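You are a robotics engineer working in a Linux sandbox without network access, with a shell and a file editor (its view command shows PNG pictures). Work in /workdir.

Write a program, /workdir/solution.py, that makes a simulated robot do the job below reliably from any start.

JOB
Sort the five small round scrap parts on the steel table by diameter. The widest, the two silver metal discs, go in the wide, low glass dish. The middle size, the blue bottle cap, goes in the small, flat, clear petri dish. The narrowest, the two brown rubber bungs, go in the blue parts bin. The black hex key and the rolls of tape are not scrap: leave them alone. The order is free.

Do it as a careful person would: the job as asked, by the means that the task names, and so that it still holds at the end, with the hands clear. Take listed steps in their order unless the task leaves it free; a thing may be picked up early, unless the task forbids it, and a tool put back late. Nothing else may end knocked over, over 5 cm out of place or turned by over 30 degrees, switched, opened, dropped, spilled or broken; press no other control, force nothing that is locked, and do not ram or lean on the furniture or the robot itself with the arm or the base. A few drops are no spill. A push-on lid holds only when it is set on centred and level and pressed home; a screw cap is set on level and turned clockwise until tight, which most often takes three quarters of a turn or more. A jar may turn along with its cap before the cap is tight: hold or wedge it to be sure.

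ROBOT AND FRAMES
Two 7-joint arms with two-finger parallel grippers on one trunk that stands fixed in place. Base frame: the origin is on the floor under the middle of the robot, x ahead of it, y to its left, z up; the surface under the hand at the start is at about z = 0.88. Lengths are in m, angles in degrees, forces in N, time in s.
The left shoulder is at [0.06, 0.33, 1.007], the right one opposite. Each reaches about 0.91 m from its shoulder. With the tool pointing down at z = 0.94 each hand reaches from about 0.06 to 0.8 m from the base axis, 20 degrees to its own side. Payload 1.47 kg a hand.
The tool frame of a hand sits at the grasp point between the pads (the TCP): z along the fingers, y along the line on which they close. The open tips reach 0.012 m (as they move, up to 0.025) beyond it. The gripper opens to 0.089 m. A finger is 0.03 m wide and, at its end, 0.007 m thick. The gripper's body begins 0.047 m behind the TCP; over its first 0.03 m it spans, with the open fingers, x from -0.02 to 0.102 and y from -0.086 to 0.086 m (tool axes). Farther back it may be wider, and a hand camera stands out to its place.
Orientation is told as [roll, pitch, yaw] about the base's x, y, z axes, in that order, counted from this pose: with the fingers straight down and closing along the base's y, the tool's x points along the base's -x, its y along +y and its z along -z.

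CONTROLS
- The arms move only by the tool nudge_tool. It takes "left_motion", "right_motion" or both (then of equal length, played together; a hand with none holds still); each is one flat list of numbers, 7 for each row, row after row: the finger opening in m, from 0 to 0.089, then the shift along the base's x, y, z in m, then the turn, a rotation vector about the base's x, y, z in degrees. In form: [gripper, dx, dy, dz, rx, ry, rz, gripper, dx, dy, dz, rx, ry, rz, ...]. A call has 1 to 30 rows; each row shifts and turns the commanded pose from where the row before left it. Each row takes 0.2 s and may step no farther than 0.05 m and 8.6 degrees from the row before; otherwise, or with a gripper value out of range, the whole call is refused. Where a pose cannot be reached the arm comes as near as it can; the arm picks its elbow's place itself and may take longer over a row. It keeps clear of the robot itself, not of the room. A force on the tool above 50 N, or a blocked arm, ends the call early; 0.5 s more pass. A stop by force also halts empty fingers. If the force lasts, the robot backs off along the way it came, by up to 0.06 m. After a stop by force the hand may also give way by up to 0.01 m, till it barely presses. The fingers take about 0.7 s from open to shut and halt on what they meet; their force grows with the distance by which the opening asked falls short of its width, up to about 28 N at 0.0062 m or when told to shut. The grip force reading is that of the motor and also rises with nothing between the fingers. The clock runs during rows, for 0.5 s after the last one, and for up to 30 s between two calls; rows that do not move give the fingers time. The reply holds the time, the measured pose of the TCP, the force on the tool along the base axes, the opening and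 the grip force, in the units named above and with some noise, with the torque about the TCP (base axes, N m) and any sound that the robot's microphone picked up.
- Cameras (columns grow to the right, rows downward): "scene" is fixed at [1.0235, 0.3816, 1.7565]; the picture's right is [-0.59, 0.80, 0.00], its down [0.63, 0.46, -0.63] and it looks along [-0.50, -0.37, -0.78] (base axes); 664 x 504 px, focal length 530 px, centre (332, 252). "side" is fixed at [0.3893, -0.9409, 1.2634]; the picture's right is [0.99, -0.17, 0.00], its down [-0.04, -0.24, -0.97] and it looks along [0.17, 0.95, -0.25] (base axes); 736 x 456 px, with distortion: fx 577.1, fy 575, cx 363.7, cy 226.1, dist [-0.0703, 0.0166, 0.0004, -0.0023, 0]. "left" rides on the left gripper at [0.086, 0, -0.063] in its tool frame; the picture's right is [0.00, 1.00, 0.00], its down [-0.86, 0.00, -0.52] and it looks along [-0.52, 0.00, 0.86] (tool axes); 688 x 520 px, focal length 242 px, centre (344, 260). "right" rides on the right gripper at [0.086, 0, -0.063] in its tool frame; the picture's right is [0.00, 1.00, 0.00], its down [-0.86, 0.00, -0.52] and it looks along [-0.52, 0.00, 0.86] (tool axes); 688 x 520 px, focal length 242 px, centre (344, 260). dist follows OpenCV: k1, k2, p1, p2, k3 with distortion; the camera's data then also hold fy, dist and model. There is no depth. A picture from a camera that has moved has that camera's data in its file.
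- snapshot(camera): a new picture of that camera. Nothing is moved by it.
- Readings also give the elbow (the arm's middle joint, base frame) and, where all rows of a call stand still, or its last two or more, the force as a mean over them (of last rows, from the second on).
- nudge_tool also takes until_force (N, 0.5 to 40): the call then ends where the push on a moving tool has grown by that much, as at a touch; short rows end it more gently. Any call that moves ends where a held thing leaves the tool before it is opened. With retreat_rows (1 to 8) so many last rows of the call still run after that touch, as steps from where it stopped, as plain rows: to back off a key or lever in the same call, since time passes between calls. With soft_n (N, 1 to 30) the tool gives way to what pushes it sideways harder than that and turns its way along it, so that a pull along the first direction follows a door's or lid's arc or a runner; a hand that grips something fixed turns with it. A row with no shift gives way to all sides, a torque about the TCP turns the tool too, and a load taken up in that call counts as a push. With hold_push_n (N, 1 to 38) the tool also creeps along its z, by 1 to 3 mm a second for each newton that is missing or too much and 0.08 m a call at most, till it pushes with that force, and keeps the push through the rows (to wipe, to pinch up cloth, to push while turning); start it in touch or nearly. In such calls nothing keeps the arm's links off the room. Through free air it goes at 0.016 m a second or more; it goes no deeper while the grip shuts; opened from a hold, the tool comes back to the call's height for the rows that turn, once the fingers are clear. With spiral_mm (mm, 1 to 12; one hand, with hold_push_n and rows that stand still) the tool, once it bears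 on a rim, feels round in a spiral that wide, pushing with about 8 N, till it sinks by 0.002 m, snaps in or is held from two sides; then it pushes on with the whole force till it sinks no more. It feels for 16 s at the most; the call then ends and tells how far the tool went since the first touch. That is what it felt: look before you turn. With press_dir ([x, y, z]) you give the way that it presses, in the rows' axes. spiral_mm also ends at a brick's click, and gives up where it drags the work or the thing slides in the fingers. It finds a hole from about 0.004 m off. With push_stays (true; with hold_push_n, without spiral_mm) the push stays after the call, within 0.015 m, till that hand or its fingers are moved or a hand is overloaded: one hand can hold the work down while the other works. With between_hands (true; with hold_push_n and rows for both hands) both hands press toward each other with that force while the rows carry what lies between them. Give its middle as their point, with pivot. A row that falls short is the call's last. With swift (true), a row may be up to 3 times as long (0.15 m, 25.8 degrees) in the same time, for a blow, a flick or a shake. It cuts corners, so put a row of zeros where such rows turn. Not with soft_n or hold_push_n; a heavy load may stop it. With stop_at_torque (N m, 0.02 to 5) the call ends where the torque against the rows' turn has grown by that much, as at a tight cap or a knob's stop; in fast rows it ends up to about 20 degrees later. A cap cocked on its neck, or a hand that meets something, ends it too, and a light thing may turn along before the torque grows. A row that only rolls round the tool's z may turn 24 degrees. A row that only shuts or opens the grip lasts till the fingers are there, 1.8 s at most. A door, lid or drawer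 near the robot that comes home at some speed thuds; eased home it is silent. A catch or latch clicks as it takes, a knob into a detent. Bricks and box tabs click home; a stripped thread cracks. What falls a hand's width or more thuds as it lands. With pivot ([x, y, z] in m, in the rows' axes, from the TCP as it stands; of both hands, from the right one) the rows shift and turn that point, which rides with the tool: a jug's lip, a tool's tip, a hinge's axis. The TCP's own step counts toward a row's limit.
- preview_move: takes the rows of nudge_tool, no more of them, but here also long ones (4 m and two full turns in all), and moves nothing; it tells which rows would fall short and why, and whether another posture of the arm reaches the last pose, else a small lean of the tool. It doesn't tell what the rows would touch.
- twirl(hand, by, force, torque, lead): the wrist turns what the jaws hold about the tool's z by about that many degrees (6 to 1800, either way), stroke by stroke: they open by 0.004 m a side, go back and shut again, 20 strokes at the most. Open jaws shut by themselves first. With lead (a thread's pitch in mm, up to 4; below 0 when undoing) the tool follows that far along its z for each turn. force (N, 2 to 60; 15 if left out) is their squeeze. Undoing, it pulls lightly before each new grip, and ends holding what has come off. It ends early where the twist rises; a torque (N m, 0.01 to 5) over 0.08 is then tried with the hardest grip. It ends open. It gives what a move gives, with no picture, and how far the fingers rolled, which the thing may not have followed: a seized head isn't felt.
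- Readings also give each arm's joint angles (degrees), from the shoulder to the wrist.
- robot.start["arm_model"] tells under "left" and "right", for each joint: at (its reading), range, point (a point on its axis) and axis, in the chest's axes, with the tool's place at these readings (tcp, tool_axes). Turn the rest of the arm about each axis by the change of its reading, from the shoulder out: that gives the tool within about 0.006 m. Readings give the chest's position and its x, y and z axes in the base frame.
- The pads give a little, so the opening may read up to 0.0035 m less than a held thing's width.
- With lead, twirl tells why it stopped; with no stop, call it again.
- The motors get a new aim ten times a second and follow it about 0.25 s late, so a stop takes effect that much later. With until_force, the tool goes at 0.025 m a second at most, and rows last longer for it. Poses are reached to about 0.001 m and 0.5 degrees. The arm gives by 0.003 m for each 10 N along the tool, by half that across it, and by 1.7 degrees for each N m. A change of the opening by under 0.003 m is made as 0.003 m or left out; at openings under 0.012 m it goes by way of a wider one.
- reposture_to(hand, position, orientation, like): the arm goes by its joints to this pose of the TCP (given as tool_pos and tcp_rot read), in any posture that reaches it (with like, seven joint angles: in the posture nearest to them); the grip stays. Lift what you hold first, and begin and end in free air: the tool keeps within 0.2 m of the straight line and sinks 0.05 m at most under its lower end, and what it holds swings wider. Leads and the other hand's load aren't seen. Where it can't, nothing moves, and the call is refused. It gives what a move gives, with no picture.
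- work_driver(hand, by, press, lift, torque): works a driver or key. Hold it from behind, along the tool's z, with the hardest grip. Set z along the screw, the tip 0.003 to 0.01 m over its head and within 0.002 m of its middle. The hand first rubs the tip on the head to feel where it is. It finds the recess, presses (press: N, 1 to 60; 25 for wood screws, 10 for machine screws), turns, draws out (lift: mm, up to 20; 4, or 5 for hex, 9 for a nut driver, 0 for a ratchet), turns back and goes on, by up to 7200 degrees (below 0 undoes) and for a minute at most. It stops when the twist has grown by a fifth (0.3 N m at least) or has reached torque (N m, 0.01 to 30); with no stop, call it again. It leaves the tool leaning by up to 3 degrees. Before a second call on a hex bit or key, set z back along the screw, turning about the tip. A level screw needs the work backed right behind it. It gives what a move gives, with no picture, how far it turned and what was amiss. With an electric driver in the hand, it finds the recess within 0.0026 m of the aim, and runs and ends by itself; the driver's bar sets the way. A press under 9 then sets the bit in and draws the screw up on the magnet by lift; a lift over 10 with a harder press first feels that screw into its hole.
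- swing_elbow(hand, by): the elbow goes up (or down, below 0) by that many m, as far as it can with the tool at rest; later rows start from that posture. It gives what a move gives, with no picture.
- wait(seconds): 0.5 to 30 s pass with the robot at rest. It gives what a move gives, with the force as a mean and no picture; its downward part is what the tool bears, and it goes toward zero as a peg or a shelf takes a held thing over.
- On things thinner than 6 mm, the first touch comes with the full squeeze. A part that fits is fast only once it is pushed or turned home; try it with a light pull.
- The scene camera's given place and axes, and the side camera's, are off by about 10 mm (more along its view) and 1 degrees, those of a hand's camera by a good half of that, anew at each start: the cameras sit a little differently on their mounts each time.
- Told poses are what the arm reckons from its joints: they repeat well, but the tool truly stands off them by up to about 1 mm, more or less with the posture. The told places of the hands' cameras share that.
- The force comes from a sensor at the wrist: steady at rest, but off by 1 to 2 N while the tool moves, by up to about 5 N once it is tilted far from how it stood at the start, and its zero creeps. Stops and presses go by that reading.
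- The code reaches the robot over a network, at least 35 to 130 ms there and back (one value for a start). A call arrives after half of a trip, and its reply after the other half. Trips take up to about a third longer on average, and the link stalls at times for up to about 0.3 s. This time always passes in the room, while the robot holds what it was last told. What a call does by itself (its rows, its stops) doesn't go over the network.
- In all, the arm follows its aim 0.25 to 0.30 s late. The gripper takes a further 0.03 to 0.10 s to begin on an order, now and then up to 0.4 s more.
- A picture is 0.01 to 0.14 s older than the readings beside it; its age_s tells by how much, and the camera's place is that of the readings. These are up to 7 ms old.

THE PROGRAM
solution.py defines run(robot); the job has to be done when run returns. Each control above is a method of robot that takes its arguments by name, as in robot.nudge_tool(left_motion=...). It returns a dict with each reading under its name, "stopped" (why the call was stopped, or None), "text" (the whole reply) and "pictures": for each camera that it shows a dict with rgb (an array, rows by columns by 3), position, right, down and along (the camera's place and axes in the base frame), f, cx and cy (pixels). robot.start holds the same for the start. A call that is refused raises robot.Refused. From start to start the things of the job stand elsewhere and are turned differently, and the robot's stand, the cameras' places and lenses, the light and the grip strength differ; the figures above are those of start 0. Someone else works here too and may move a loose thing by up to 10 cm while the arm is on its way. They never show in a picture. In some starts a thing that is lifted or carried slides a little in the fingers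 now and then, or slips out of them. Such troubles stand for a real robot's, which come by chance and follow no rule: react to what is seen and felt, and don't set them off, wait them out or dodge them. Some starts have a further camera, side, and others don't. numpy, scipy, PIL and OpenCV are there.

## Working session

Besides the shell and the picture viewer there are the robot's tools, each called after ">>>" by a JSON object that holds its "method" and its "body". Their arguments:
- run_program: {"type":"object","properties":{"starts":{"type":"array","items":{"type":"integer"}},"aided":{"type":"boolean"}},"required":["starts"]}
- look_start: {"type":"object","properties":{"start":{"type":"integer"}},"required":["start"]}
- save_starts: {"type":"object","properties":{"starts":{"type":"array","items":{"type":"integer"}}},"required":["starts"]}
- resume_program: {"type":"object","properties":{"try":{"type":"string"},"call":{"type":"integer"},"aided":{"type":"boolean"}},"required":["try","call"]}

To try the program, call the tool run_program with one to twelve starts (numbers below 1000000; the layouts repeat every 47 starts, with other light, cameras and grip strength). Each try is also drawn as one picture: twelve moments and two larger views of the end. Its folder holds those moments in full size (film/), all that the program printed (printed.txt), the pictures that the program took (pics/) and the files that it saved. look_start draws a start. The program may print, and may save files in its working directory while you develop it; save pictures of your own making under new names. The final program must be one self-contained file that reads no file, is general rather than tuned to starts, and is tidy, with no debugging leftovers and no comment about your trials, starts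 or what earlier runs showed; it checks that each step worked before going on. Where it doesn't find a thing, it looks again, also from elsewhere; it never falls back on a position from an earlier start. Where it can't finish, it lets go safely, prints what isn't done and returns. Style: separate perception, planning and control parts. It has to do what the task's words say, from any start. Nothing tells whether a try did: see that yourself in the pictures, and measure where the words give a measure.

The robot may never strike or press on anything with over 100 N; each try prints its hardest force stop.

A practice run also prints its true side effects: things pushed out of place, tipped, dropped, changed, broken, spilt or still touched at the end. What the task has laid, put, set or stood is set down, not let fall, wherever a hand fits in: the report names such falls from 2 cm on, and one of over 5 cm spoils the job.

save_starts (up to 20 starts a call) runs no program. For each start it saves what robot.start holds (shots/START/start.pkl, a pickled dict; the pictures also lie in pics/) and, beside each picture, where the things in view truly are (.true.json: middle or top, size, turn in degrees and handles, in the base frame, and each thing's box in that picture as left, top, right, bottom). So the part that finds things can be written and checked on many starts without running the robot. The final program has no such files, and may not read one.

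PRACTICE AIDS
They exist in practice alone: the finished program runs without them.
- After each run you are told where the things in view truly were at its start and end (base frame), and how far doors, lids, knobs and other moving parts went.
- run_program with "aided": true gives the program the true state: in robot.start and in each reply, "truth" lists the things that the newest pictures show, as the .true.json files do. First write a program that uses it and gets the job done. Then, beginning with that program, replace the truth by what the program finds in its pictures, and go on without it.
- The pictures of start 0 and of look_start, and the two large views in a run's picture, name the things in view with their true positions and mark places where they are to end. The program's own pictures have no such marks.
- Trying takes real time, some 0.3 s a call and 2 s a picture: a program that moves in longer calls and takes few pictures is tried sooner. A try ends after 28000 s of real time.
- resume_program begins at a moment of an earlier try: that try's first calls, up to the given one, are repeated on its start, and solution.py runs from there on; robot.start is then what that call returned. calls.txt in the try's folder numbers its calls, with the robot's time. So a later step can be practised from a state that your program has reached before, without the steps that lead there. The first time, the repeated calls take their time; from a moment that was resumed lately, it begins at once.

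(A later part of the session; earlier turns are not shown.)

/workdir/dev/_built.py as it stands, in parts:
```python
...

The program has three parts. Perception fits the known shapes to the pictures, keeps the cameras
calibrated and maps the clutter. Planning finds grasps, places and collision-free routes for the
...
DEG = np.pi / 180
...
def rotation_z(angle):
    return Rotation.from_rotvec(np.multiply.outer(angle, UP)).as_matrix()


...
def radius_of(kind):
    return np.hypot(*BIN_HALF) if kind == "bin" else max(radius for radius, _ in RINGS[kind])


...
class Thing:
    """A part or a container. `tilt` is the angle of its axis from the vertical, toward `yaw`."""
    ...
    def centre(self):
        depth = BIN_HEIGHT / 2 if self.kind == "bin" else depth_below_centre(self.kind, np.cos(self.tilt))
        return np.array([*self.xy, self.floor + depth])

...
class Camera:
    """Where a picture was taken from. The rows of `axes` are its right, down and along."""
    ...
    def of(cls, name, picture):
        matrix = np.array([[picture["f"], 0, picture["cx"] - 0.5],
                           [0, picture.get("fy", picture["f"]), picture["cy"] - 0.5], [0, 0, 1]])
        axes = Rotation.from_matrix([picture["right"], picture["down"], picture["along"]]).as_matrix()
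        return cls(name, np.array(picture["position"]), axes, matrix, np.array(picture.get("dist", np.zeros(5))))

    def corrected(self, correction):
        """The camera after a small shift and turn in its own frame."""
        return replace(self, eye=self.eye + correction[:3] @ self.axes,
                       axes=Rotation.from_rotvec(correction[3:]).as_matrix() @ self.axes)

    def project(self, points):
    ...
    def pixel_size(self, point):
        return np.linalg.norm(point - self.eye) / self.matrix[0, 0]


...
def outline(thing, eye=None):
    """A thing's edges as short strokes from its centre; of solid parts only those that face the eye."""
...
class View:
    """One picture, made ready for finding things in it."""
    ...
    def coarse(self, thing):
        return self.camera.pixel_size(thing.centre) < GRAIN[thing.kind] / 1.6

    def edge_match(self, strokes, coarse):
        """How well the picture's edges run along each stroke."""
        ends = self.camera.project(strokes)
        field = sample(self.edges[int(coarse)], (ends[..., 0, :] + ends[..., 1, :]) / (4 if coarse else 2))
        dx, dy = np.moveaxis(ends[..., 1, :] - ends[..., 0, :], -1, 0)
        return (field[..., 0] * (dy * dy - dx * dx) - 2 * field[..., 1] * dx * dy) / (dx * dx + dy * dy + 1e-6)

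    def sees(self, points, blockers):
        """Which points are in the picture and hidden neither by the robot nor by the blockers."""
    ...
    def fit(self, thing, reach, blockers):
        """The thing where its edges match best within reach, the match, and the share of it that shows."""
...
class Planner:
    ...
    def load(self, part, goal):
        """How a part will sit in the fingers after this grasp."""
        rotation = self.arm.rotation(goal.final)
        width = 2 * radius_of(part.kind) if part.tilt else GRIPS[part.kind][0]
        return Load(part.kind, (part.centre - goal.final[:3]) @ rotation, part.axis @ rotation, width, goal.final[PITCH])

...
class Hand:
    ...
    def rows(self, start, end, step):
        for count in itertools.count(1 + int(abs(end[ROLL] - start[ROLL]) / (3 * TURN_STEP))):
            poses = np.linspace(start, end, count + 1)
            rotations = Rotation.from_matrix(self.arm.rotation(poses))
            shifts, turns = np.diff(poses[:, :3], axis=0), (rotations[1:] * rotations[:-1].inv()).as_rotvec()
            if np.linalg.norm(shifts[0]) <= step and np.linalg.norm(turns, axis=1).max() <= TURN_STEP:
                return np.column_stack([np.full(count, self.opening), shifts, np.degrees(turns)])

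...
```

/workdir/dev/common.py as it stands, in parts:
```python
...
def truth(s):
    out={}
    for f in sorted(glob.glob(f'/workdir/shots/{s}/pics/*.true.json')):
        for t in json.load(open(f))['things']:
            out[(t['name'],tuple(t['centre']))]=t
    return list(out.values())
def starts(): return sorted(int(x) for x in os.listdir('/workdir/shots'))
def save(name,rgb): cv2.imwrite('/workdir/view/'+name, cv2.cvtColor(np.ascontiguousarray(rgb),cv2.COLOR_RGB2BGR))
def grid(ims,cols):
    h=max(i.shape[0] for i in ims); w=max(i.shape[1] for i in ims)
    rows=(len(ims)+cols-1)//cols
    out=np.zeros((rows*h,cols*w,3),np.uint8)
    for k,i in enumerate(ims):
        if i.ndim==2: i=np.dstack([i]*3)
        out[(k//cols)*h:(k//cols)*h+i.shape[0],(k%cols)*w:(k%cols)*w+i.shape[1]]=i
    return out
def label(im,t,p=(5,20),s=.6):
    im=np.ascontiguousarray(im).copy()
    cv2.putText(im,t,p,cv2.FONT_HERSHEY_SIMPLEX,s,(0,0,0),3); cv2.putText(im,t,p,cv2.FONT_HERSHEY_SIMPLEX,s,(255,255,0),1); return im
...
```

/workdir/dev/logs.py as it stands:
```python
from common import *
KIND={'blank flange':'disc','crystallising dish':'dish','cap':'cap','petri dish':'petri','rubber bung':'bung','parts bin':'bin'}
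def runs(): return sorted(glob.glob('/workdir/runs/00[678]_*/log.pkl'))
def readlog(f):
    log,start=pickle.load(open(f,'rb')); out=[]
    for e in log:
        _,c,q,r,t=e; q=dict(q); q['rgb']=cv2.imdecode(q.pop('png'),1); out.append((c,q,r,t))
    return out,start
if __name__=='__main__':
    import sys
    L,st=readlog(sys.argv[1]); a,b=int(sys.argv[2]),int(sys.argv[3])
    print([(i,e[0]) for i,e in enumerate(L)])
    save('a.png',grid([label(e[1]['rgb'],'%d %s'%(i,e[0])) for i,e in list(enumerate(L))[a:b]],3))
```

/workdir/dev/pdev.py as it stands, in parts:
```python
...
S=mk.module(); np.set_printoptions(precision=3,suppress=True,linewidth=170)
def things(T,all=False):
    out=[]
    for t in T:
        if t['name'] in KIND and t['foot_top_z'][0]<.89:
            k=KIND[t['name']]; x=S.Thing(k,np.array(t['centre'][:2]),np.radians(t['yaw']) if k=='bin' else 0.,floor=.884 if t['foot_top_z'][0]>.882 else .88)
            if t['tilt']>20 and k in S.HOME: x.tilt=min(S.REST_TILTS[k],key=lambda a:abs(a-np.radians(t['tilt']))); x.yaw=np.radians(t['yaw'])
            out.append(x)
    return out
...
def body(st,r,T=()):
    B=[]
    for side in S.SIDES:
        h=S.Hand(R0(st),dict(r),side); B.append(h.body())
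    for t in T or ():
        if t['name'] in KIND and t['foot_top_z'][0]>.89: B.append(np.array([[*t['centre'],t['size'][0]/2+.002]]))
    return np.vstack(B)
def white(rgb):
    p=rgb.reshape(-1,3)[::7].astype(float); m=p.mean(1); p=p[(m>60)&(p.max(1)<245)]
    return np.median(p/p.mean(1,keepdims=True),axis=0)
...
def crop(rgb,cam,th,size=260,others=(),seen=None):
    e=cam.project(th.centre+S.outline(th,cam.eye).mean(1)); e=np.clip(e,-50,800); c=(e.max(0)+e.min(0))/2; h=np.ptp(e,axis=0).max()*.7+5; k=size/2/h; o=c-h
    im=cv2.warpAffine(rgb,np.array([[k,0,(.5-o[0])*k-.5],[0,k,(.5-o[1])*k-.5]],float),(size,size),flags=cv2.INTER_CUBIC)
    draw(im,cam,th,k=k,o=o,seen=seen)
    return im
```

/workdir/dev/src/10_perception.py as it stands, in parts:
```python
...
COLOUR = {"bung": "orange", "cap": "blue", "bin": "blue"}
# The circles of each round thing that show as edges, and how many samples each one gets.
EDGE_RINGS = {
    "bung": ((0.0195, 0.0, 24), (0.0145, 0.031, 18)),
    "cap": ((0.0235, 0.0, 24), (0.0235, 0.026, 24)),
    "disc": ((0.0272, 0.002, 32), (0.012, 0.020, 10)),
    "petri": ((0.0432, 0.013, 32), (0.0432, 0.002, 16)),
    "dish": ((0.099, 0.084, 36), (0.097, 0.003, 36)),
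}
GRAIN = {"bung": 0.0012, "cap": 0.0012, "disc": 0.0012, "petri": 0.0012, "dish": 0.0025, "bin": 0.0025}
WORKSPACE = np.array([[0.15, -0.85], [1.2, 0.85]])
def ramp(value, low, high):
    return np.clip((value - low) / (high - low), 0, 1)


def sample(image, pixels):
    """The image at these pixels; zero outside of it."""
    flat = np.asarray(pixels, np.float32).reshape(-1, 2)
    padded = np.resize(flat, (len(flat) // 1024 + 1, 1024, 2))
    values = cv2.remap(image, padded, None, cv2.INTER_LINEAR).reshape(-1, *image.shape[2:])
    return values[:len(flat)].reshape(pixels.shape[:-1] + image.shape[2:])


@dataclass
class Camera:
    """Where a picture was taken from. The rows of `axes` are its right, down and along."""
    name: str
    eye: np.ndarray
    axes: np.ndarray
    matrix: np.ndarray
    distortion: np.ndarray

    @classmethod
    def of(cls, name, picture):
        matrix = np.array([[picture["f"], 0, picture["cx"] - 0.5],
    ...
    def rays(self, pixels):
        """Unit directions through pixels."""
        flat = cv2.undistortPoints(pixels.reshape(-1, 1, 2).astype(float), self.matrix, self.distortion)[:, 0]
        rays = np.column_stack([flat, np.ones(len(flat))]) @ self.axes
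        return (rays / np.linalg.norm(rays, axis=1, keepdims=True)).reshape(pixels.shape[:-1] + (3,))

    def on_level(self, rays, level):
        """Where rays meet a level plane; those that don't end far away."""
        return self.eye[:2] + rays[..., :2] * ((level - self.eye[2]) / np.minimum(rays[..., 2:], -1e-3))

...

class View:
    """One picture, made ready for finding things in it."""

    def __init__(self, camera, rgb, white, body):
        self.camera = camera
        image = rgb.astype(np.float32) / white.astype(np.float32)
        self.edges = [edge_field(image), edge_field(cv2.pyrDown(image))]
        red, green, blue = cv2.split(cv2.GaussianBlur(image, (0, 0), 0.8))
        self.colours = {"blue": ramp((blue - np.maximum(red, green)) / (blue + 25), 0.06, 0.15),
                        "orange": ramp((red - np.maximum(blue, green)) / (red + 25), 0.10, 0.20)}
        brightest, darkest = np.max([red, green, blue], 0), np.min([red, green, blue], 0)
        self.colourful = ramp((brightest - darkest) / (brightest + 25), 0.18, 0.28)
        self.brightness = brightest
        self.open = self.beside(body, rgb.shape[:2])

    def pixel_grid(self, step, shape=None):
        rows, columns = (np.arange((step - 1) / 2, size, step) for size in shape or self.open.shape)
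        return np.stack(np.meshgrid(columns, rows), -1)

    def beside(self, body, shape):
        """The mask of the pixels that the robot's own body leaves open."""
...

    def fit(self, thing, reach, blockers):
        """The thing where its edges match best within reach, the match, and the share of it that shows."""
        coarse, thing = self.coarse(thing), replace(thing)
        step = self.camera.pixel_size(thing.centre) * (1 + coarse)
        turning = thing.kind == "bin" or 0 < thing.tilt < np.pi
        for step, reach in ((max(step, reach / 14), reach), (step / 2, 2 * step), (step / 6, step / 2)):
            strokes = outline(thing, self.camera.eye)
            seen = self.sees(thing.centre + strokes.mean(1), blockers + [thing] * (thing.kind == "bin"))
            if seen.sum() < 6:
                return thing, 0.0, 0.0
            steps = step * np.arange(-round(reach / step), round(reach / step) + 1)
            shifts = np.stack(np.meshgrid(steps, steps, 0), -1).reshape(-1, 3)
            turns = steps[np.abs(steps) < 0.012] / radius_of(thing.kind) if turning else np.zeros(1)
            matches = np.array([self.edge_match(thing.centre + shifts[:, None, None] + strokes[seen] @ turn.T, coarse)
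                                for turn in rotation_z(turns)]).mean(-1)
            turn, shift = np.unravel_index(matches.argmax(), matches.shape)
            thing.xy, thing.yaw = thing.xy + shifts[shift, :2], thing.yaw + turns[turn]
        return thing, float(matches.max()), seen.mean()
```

View /workdir/view/a.png

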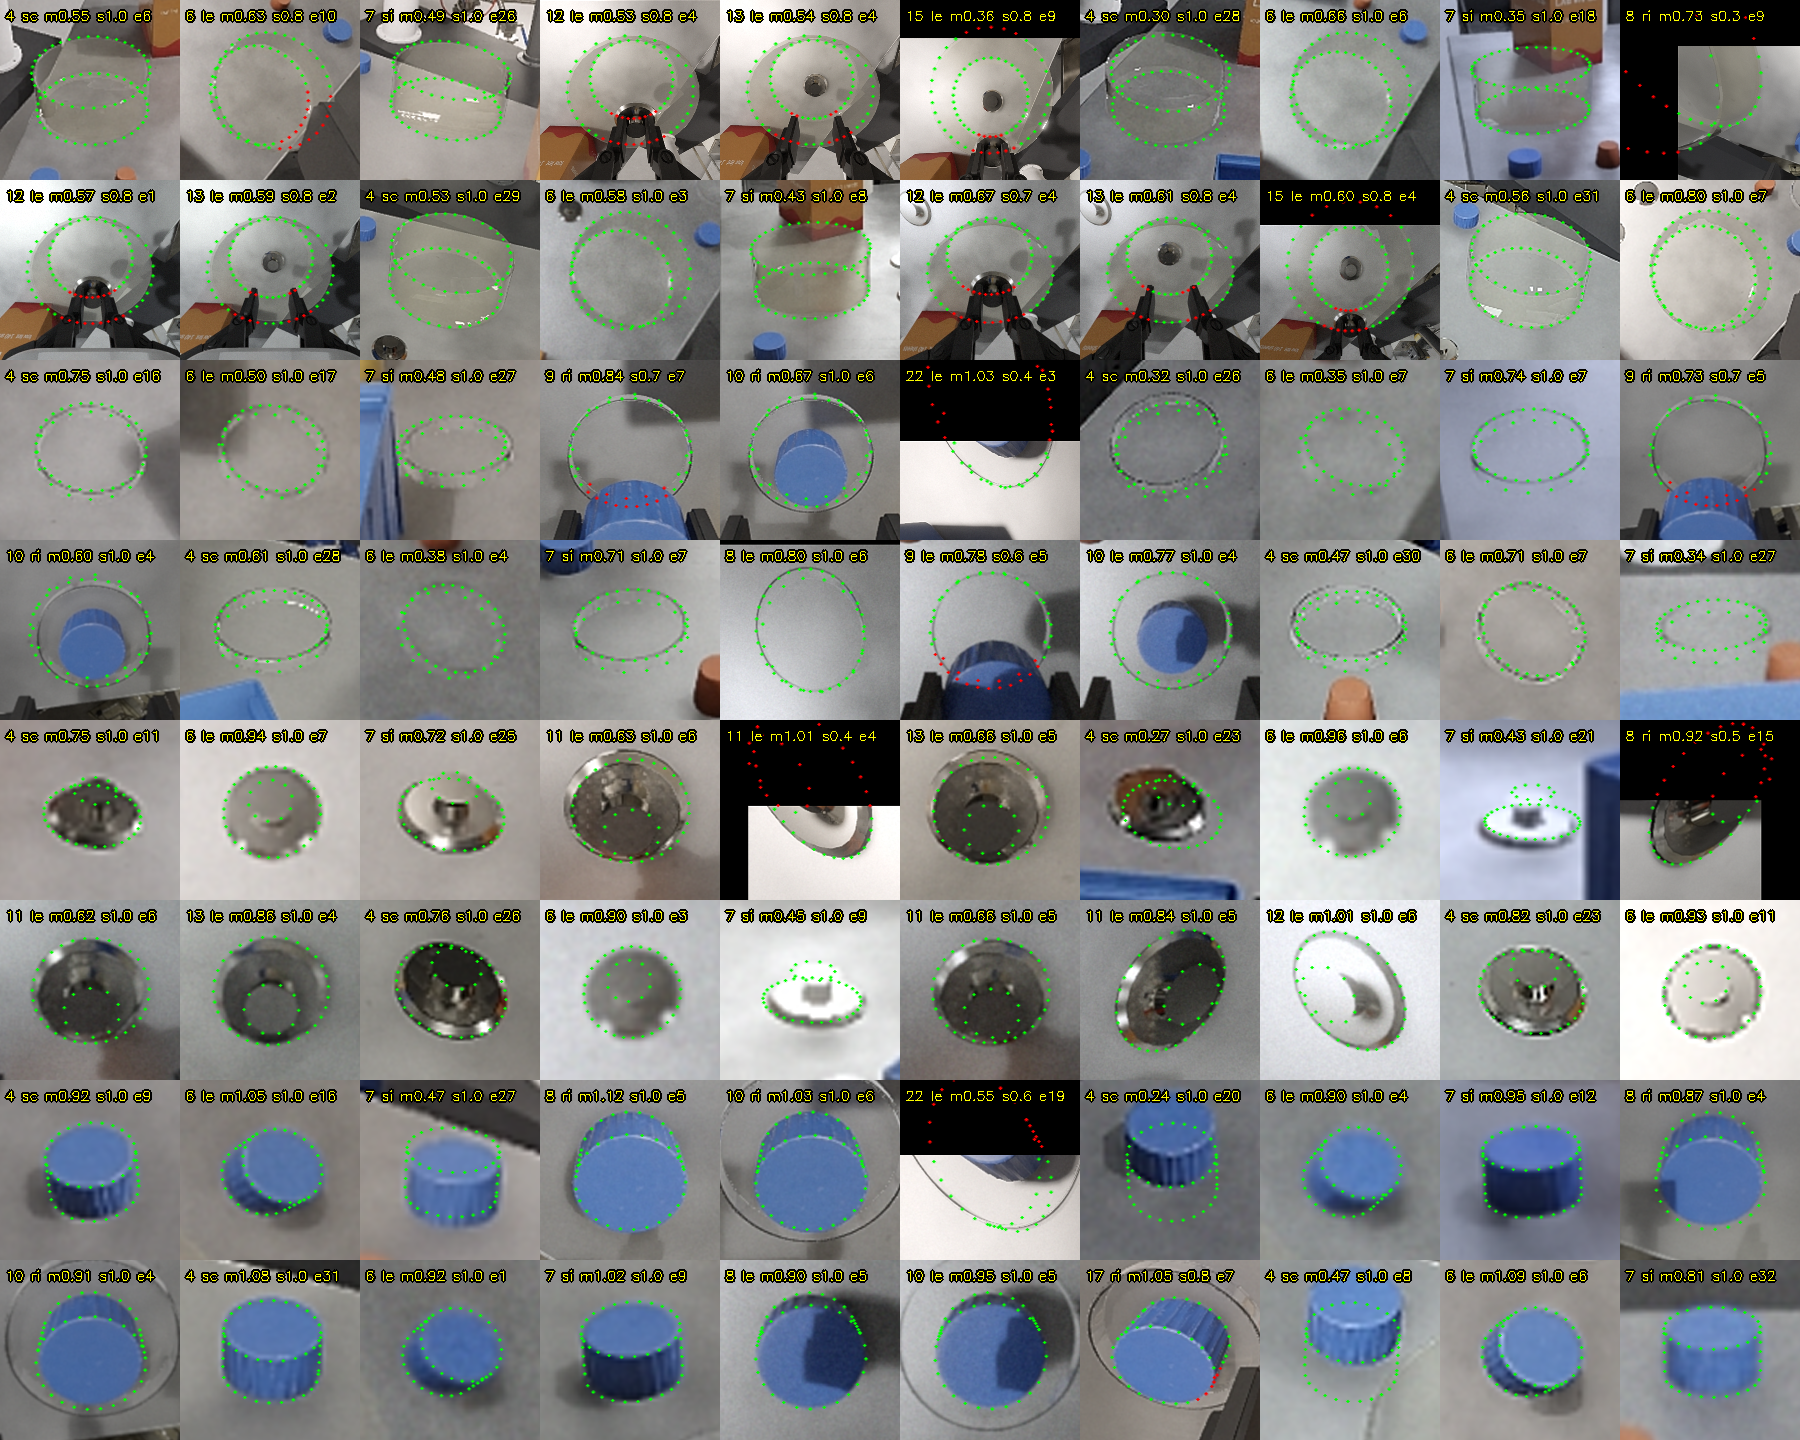

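```bash
cd /workdir/dev; cat > pcal.py <<'E'
from pdev import *
from scipy.optimize import least_squares
def dataset():
    for f in runs():
        L,st=readlog(f); yield f.split('/')[-2],L,st
    for s in starts():
        st=load(s); yield 's%d'%s,[(c,p,st,truth(s)) for c,p in st['pictures'].items()],st
def calib(L,st):
    out={}
    for name in set(e[0] for e in L):
        E=[e for e in L if e[0]==name]; W=white(E[0][1]['rgb']); hand=name in S.SIDES
        if not hand: E=E[:2]
        V=[(S.Camera.of(c,p),S.View(S.Camera.of(c,p),p['rgb'],W,body(st,r,T)),things(T)) for c,p,r,T in E]
        cor=np.zeros(6); sig=np.repeat([.005,.009] if hand else [.012,.018],3)
        for reach in ((.025,.008,.004) if hand else (.06,.03,.008)):
            O=[]
            for cam,v,TH in V:
                v.camera=cam.corrected(cor)
                for th in TH:
                    if np.linalg.norm(v.camera.project(th.centre)-v.camera.matrix[:2,2])>420: continue
                    g,m,sh=v.fit(th,reach,[b for b in TH if b.kind=='bin' and b is not th])
                    if sh>.55 and m>(.75 if th.kind in S.COLOUR else .55):
                        d=v.camera.axes@(g.centre-v.camera.eye); O.append((cam,th.centre,d/np.linalg.norm(d),.3*cam.pixel_size(th.centre)+(.0005 if th.kind in('cap','bung') else .002)))
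            def res(c):
                r=[c/sig]
                for cam,X,d,s in O:
                    k=cam.corrected(c); e=k.axes@(X-k.eye); r.append((e-d*np.linalg.norm(e))/s)
                return np.concatenate(r)
            cor=least_squares(res,cor,loss='cauchy' if reach<.02 else 'soft_l1',f_scale=2,x_scale=sig).x
        out[name]=cor; r=res(cor)[6:].reshape(-1,3); out[name+'_q']=(len(O),round(float(np.median(np.linalg.norm(r,axis=1))),2) if len(O) else 9)
    return out
if __name__=='__main__':
    C={}
    for i,(n,L,st) in enumerate(dataset()):
        if i%2!=int(sys.argv[1]): continue
        C[n]=calib(L,st)
        if n[0]!='s': print(n,*['%s %s %s'%(k,(v*np.repeat([1e3,57.3],3)).round(1),C[n][k+'_q']) for k,v in sorted(C[n].items()) if k in('left','scene')],flush=True)
    pickle.dump(C,open('/tmp/cal%s.pkl'%sys.argv[1],'wb'))
E
export OMP_NUM_THREADS=1 OPENBLAS_NUM_THREADS=1; (python pcal.py 0 > /tmp/o0 2>&1 & sleep 2; python pcal.py 1 > /tmp/o1 2>&1; wait); cat /tmp/o0 /tmp/o1; python -c "
import pickle
C={**pickle.load(open('/tmp/cal0.pkl','rb')),**pickle.load(open('/tmp/cal1.pkl','rb'))}; pickle.dump(C,open('cal.pkl','wb'))"
```

```text
006_start0 left [-0.5  2.9  0.8 -0.3 -0.7 -0.4] (63, 0.42) scene [ 0.1 11.5 -6.3 -0.5 -0.2 -0.5] (16, 0.46)
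007_start14 left [-3.3 -5.7 -6.2  0.1  0.3  0. ] (54, 0.56) scene [-5.4  7.3  5.6  0.3 -0.4 -0.2] (13, 0.41)
008_start10 left [-0.2 -2.  -6.3 -0.1  0.1 -0.2] (33, 0.47) scene [-3.7 -4.4 18.8 -0.   0.1  1.2] (16, 0.28)
008_start12 left [ 5.7  0.1 -2.1  0.2 -0.1  0.2] (40, 0.43) scene [ 7.5  8.7  6.1 -0.  -0.   0.5] (14, 0.44)
008_start2 left [  1.1   4.  -13.6   0.    0.3   0. ] (31, 0.61) scene [-5.   3.4 -0.5 -0.2  0.   0.6] (15, 0.27)
008_start4 left [ 0.6 -5.6 -3.9  0.3  0.3  0. ] (109, 0.36) scene [ 7.1  3.6  3.1 -0.1 -0.2 -0.8] (12, 0.29)
008_start7 left [-1.  -7.6  6.4  0.2 -0.1 -0.1] (57, 0.5) scene [ 1.8  1.4 -5.6 -1.   0.1  0.8] (14, 0.35)
008_start9 left [ 1.7  0.4 -1.6  0.2 -0.   0.2] (11, 0.29) scene [ 4.7  1.1  5.3 -0.8 -0.2 -0.3] (16, 0.32)
006_start6 left [-0.5 -2.7  6.9  0.5  0.7 -0.6] (34, 0.41) scene [  6.1   2.3 -33.4   0.1   0.2  -0.2] (16, 0.52)
008_start1 left [-1.5  3.4  4.2  0.1 -0.3  0.1] (15, 0.33) scene [ -3.1  -1.3 -20.7  -0.6   0.5  -0.5] (16, 0.43)
008_start11 left [-3.2  4.2 -7.5  0.1 -0.   0. ] (26, 0.5) scene [ 12.    5.2 -14.1   0.6  -0.3   0.4] (16, 0.46)
008_start13 left [ 3.7  1.2 -0.2  0.3 -0.3  0.1] (58, 0.57) scene [-1.2  6.2  4.5 -0.7  0.3  0.1] (16, 0.51)
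008_start3 left [-6.3 -1.1 -0.7  0.1 -0.4  0.1] (44, 0.53) scene [-17.    9.5  10.1  -0.1   0.6   0.7] (16, 0.4)
008_start5 left [ 2.3 -2.7 -0.1  0.  -0.5  0.2] (37, 0.65) scene [  7.4  -5.9 -14.7  -0.1  -0.   -0. ] (12, 0.44)
008_start8 left [ 2.6  0.7  7.2  0.1 -0.6 -0.2] (74, 0.68) scene [ 4.9  1.  -2.3  0.8 -0.   0.2] (16, 0.46)
```

```bash
cd /workdir/dev; cat > p2.py <<'E'
from pcal import *
C=pickle.load(open('cal.pkl','rb'))
rg={'disc':(.008,.032,.026),'petri':(.036,.050,.02),'dish':(.09,.106,.095),'bung':(.01,.024,.036),'cap':(.018,.028,.032)}
acc={}
for n,L,st in dataset():
    if n[0]=='s': break
    W={}
    for c,p,r,T in L:
        W.setdefault(c,white(p['rgb'])); cam=S.Camera.of(c,p).corrected(C[n][c]); TH=things(T); v=S.View(cam,p['rgb'],W[c],body(st,r,T))
        for th in TH:
            if th.kind=='bin' or th.tilt: continue
            if v.sees(th.centre+S.outline(th).mean(1),[b for b in TH if b.kind=='bin']).mean()<.7: continue
            a,b,H=rg[th.kind]; rs=np.linspace(a,b,33); hs=np.linspace(-.004,H,41); an=np.arange(36)[:,None]*np.pi/18+[-.03,.03]
            P=np.stack(np.broadcast_arrays(rs[None,:,None,None]*np.cos(an),rs[None,:,None,None]*np.sin(an),hs[:,None,None,None]),-1)+[*th.xy,th.floor]
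            m=v.edge_match(P,v.coarse(th)).mean(-1); k=(th.kind,cam.pixel_size(th.centre)<.0012); acc.setdefault(k,[]).append(m)
ims=[]
for near in (True,False):
  for k,(a,b,H) in rg.items():
    m=np.mean(acc[k,near],0); rs=np.linspace(a,b,33); hs=np.linspace(-.004,H,41)
    pk=np.argwhere((m==S.ndimage.maximum_filter(m,5))&(m>.2)); print(k,near,len(acc[k,near]),[(round(rs[j]*1e3,1),round(hs[i]*1e3,1),round(float(m[i,j]),2)) for i,j in pk])
    ims.append(label(cv2.resize(cv2.applyColorMap(np.clip(m[::-1]*255,0,255).astype(np.uint8),cv2.COLORMAP_TURBO)[...,::-1],None,fx=8,fy=8,interpolation=0),k+' near'*near))
save('a.png',grid(ims,5))
E
python p2.py | sed 's/np.float64//g'
```

```text
disc True 115 [((27.5), (2.0), 0.85), ((23.8), (8.0), 0.8), ((11.8), (20.8), 0.5)]
petri True 57 [((43.4), (0.2), 0.5), ((43.4), (12.8), 0.86)]
dish True 46 [((97.5), (8.4), 0.64), ((99.5), (85.1), 0.62)]
bung True 176 [((19.6), (1.0), 0.63), ((14.4), (31.0), 1.0)]
cap True 56 [((23.9), (1.4), 0.5), ((23.3), (25.7), 1.04)]
disc False 511 [((28.2), (1.3), 0.76), ((23.8), (7.2), 0.66), ((11.0), (20.8), 0.38)]
petri False 234 [((43.4), (12.8), 0.63)]
dish False 236 [((98.0), (8.4), 0.62), ((99.0), (85.1), 0.55)]
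bung False 412 [((19.6), (1.0), 0.66), ((13.9), (31.0), 0.76)]
cap False 249 [((24.2), (1.4), 0.58), ((23.0), (25.7), 0.94)]
```

View /workdir/view/a.png

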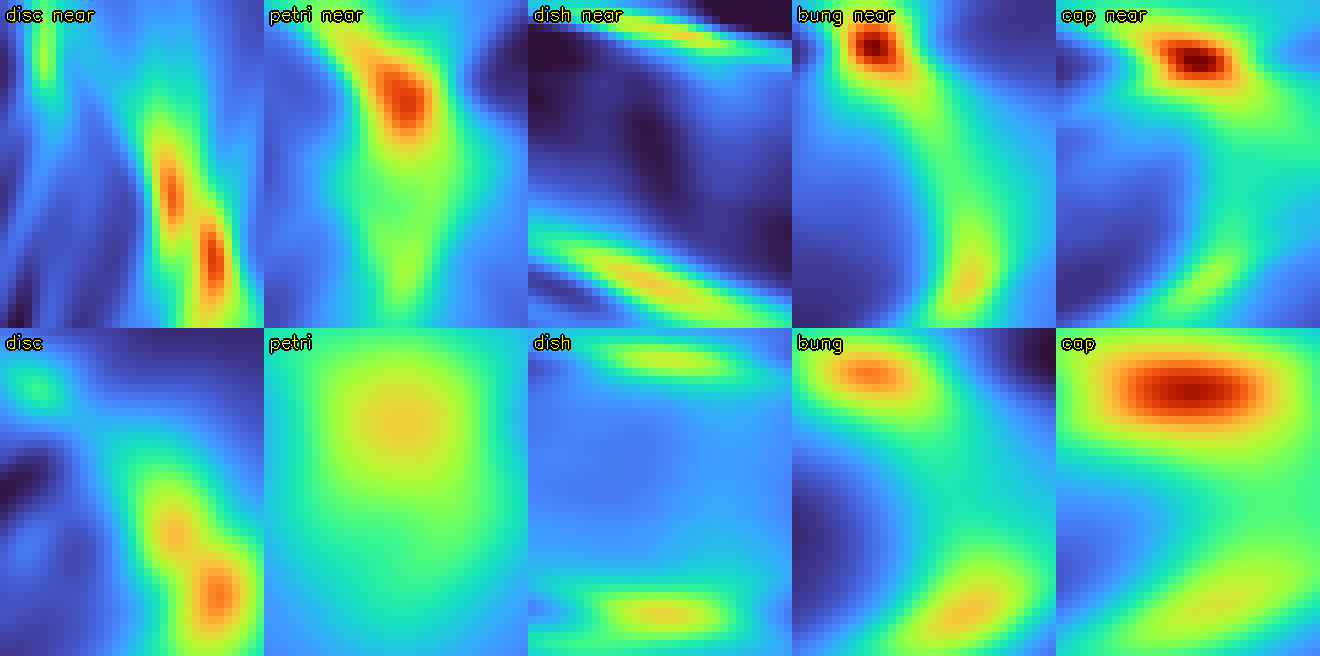

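```bash
cd /workdir/dev; python - <<'E'
s=open('src/10_perception.py').read()
a=s.index('EDGE_RINGS = {'); b=s.index('GRAIN =')
s=s[:a]+'''EDGE_RINGS = {
    "bung": ((0.0196, 0.001, 24), (0.0143, 0.031, 20)),
    "cap": ((0.0238, 0.001, 24), (0.0233, 0.026, 24)),
    "disc": ((0.0277, 0.002, 28), (0.0238, 0.0075, 16), (0.0117, 0.0205, 8)),
    "petri": ((0.0434, 0.013, 40), (0.0434, 0.001, 7)),
    "dish": ((0.0975, 0.0084, 40), (0.0994, 0.085, 40)),
}
'''+s[b:]
a=s.index('    def fit(self')
s=s[:a]+'''    def colour_match(self, kind, centres, points):
        """How well the colours suit a thing whose outline has these points round each of the centres."""
        def share(image, scale):
            pixels = self.camera.project(centres[..., None, :] + scale * points)
            seen = sample(self.open, pixels)
            return np.sum(sample(image, pixels) * seen, -1) / (np.sum(seen, -1) + 0.03 * len(points))

        if kind in COLOUR:
            colour = self.colours[COLOUR[kind]]
            return ramp(share(colour, 0.6), 0.25, 0.6) * ramp(share(colour, 2.0), 0.8, 0.45)
        return ramp(np.maximum(share(self.colourful, 0.85), share(self.colourful, 1.2)), 0.7, 0.4)

    def fit(self, thing, reach, blockers):
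        """The thing where its edges match best within reach."""
        coarse, thing = self.coarse(thing), replace(thing)
        step = self.camera.pixel_size(thing.centre) * (1 + coarse)
        turning = thing.kind == "bin" or 0 < thing.tilt < np.pi
        for step, reach in ((max(step, reach / 20), reach), (step / 2, 2 * step), (step / 6, step / 2)):
            strokes = outline(thing, self.camera.eye)
            seen = self.sees(thing.centre + strokes.mean(1), blockers + [thing] * (thing.kind == "bin"))
            if seen.sum() < 6:
                return Sighting(self.camera, thing, 0.0, 0.0)
            steps = step * np.arange(-round(reach / step), round(reach / step) + 1)
            centres = thing.centre + np.stack(np.meshgrid(steps, steps, 0), -1).reshape(-1, 3)
            turns = steps[np.abs(steps) < 0.012] / radius_of(thing.kind) if turning else np.zeros(1)
            matches = np.array([self.edge_match(centres[:, None, None] + strokes[seen] @ turn.T, coarse).mean(-1)
                                for turn in rotation_z(turns)])
            matches *= self.colour_match(thing.kind, centres, strokes[seen].mean(1))
            turn, shift = np.unravel_index(matches.argmax(), matches.shape)
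            thing.xy, thing.yaw = centres[shift, :2], thing.yaw + turns[turn]
        return Sighting(self.camera, thing, float(matches.max()), seen.mean())

    def scan(self, thing, count):
        """The places in the workspace that look most like the thing."""
        pixels = self.pixel_grid({"bin": 6, "dish": 3}.get(thing.kind, 2))
        xy = self.camera.on_level(self.camera.rays(pixels), thing.centre[2])
        possible = np.all((xy > WORKSPACE[0]) & (xy < WORKSPACE[1]), -1)
        if thing.kind in COLOUR:
            possible &= sample(self.colours[COLOUR[thing.kind]], pixels) > 0.3
        centres = np.insert(xy[possible], 2, thing.centre[2], 1).astype(np.float32)
        yaws = np.arange(18) * 10 * DEG if thing.kind == "bin" else np.array([thing.yaw])
        scores = np.zeros((len(yaws), len(centres)))
        for score, yaw in zip(scores, yaws):
            strokes = outline(replace(thing, yaw=yaw))[::3 if thing.kind == "bin" else 2].astype(np.float32)
            if thing.kind == "bin":
                points = self.camera.project(centres[:, None] + 0.9 * strokes.mean(1))
                score += np.mean((sample(self.colours["blue"], points) - 0.5) * sample(self.open, points), -1)
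                continue
            score += self.edge_match(centres[:, None, None] + strokes, False).mean(-1) + 0.3 * (thing.kind in COLOUR)
            best = np.argsort(-score)[:3000]
            score[best] *= 1 + 3 * self.colour_match(thing.kind, centres[best], strokes.mean(1))
        found, best = [], scores.max(0, initial=0)
        while len(found) < count and best.max(initial=0) > 0:
            index = best.argmax()
            found.append(replace(thing, xy=centres[index, :2].astype(float), yaw=yaws[scores[:, index].argmax()]))
            best[np.linalg.norm(centres - centres[index], axis=1) < min(radius_of(thing.kind) + 0.01, 0.05)] = 0
        return found
'''
s=s.replace('''class View:
''','''@dataclass
class Sighting:
    """A thing as it fits one picture: how well it matches, and the share of it that shows."""
    camera: Camera
    thing: Thing
    match: float
    share: float


class View:
''')
s=s.replace('''        self.open = self.beside(body, rgb.shape[:2])
''','''        self.open = self.beside(body, rgb.shape[:2])
        self.edges[0] *= self.open[..., None]
''')
open('src/10_perception.py','w').write(s)
E
cat > p3.py <<'E'
from pcal import *
C=pickle.load(open('cal.pkl','rb')); rows=[]; tm={}
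for j,(n,L,st) in enumerate(dataset()):
    if j%2!=int(sys.argv[1]): continue
    W={}
    for i,(c,p,r,T) in enumerate(L):
        W.setdefault(c,white(p['rgb']))
        if n[0]!='s' and (i<4 or i>7 and i%2 and i<len(L)-4): continue
        cam=S.Camera.of(c,p).corrected(C[n][c]); TH=things(T); v=S.View(cam,p['rgb'],W[c],body(st,r,T))
        for k in S.COUNT:
            bl=[b for b in TH if b.kind=='bin' and k!='bin']; tr=[t for t in TH if t.kind==k]
            t0=time.time(); P=v.scan(S.Thing(k,np.zeros(2)),4 if k!='bin' else 2); tm.setdefault(k,[]).append(time.time()-t0)
            for t in tr:
                g=v.fit(t,.004,bl); rank=[a for a,q in enumerate(P) if np.linalg.norm(q.xy-t.xy)<.02]
                rows.append((n,i,c,k,1,g.match,g.share,cam.pixel_size(t.centre),rank[0] if rank else 9,np.linalg.norm(g.thing.xy-t.xy),g.thing))
                if k=='bin':
                    g=v.fit(S.replace(t,yaw=t.yaw+np.pi),.01,bl); rows.append((n,i,c,'flip',0,g.match-rows[-1][5],g.share,cam.pixel_size(t.centre),0,0,g.thing))
            for a,q in enumerate(P):
                if all(np.linalg.norm(q.xy-t.xy)>.025 for t in tr):
                    g=v.fit(q,.006,bl); rows.append((n,i,c,k,0,g.match,g.share,cam.pixel_size(q.centre),a,0,g.thing))
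print({k:np.mean(t).round(2) for k,t in tm.items()})
pickle.dump([r[:-1]+(r[-1].__dict__,) for r in rows],open('/tmp/rows%s.pkl'%sys.argv[1],'wb'))
E
cat > p3r.py <<'E'
import pickle,numpy as np
R=pickle.load(open('/tmp/rows0.pkl','rb'))+pickle.load(open('/tmp/rows1.pkl','rb')); np.set_printoptions(precision=2,suppress=True,linewidth=170)
if __name__=='__main__':
  for k in ('bin','flip','cap','bung','disc','petri','dish'):
    for nm,sel in(('near',lambda r:r[7]<.0013 and r[2] in('left','right')),('far ',lambda r:r[7]>=.0013 and r[2] in('left','right')),('scen',lambda r:r[2]=='scene'),('side',lambda r:r[2]=='side')):
        T=[r for r in R if r[3]==k and r[4] and r[6]>.55 and sel(r)]; F=[r[5] for r in R if r[3]==k and not r[4] and r[6]>.55 and sel(r)]
        print(k,nm,'true',len(T),np.percentile([r[5] for r in T],[0,3,10,50]) if T else '','notfound %.2f'%np.mean([r[8]==9 for r in T]) if T else '','err',np.percentile([r[9]*1e3 for r in T],[50,90]) if T else '','| false',len(F),np.percentile(F,[50,90,97,100]) if F else '')
E
export OMP_NUM_THREADS=1 OPENBLAS_NUM_THREADS=1; time (python p3.py 0 > /tmp/o0 2>&1 & sleep 2; python p3.py 1 > /tmp/o1 2>&1; wait); cat /tmp/o0 /tmp/o1; python p3r.py
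```

```text
{'bin': np.float64(0.03), 'cap': np.float64(0.03), 'bung': np.float64(0.02), 'dish': np.float64(0.14), 'disc': np.float64(0.19), 'petri': np.float64(0.17)}
{'bin': np.float64(0.03), 'cap': np.float64(0.03), 'bung': np.float64(0.02), 'dish': np.float64(0.14), 'disc': np.float64(0.19), 'petri': np.float64(0.17)}
bin near true 48 [0.45 0.5  0.76 0.86] notfound 0.17 err [0.95 1.99] | false 37 [0.21 0.53 0.56 0.58]
bin far  true 107 [0.43 0.63 0.68 0.81] notfound 0.16 err [1.5  3.69] | false 139 [0.24 0.45 0.49 0.62]
bin scen true 78 [0.67 0.7  0.75 0.85] notfound 0.01 err [1.57 2.66] | false 74 [0.26 0.46 0.53 0.62]
bin side true 78 [0.17 0.29 0.62 0.79] notfound 0.36 err [2.44 5.49] | false 91 [0.29 0.47 0.52 0.57]
flip near true 0   err  | false 47 [-0.22 -0.12  0.04  0.19]
flip far  true 0   err  | false 108 [-0.16 -0.1  -0.05  0.03]
flip scen true 0   err  | false 78 [-0.16 -0.08 -0.07 -0.05]
flip side true 0   err  | false 79 [-0.14 -0.06 -0.    0.03]
cap near true 47 [0.84 0.87 0.91 1.05] notfound 0.00 err [0.45 0.93] | false 156 [0.17 0.4  0.5  0.76]
cap far  true 159 [0.   0.   0.38 0.99] notfound 0.11 err [0.86 5.05] | false 430 [0.34 0.48 0.55 0.74]
cap scen true 77 [0.82 0.83 0.86 0.98] notfound 0.00 err [0.81 1.33] | false 158 [0.3  0.47 0.54 0.63]
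cap side true 79 [0.38 0.49 0.61 0.9 ] notfound 0.06 err [1.14 2.54] | false 220 [0.33 0.51 0.57 0.74]
bung near true 121 [0.42 0.57 0.78 1.08] notfound 0.01 err [0.57 1.19] | false 78 [0.2  0.33 0.4  0.43]
bung far  true 273 [0.   0.   0.31 0.96] notfound 0.12 err [0.71 2.2 ] | false 578 [0.28 0.44 0.48 0.71]
bung scen true 146 [0.18 0.56 0.73 0.93] notfound 0.04 err [0.46 1.24] | false 168 [0.31 0.42 0.5  0.55]
bung side true 124 [0.05 0.31 0.47 0.81] notfound 0.14 err [1.07 3.65] | false 212 [0.3  0.47 0.52 0.55]
disc near true 66 [0.43 0.44 0.52 0.84] notfound 0.00 err [0.77 1.68] | false 164 [0.28 0.38 0.45 0.54]
disc far  true 298 [0.   0.21 0.53 0.87] notfound 0.06 err [1.32 3.  ] | false 656 [0.4  0.81 0.88 0.93]
disc scen true 154 [0.3  0.39 0.57 0.78] notfound 0.07 err [0.97 1.95] | false 169 [0.49 0.67 0.7  0.72]
disc side true 155 [0.17 0.2  0.26 0.49] notfound 0.43 err [2.23 6.5 ] | false 228 [0.48 0.74 0.85 0.89]
petri near true 41 [0.65 0.73 0.82 0.94] notfound 0.00 err [0.96 1.5 ] | false 138 [0.3  0.41 0.5  0.81]
petri far  true 157 [0.31 0.39 0.45 0.69] notfound 0.12 err [2.53 4.12] | false 833 [0.46 0.64 0.88 0.94]
petri scen true 75 [0.5  0.57 0.6  0.7 ] notfound 0.00 err [1.63 2.84] | false 237 [0.53 0.67 0.76 0.95]
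petri side true 76 [0.22 0.33 0.39 0.52] notfound 0.33 err [3.08 5.9 ] | false 267 [0.49 0.61 0.67 0.77]
dish near true 36 [0.37 0.44 0.47 0.8 ] notfound 0.00 err [0.96 2.38] | false 242 [0.19 0.3  0.35 0.43]
dish far  true 153 [0.14 0.47 0.58 0.72] notfound 0.01 err [1.03 2.01] | false 568 [0.27 0.37 0.44 0.52]
dish scen true 76 [0.39 0.46 0.49 0.62] notfound 0.00 err [1.23 2.38] | false 235 [0.23 0.3  0.38 0.44]
dish side true 79 [0.24 0.3  0.33 0.44] notfound 0.16 err [2.73 5.76] | false 253 [0.33 0.42 0.44 0.54]
real	4m8.819s
user	7m11.104s
sys	0m30.604s
```

```bash
cd /workdir/dev; cat > p3v.py <<'E'
from pcal import *; from p3r import R
C=pickle.load(open('cal.pkl','rb')); want=[]
for spec in sys.argv[1:]:
    k,tr=spec.split(':'); tr=int(tr)
    X=sorted([r for r in R if r[3]==k and r[4]==tr and r[6]>.55],key=lambda r:r[5]*(1 if tr else -1))
    want+=X[:60:5] if tr else X[:120:5]
ims={}
for n,L,st in dataset():
    for a,r in enumerate(want):
        if r[0]==n:
            c,p,_,_=L[r[1]]; cam=S.Camera.of(c,p).corrected(C[n][c]); th=S.Thing(**r[-1])
            ims[a]=label(label(crop(p['rgb'],cam,th,150),'%s %s %.2f'%(r[3],c[:2],r[5]),s=.45),'%s %.2f,%.2f'%(n[-3:],*th.xy),(3,145),.4)
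save('a.png',grid([ims[a] for a in sorted(ims)],12))
E
python p3v.py disc:0 petri:0 disc:1 petri:1 bung:1 cap:1
```

```text
(no output)
```

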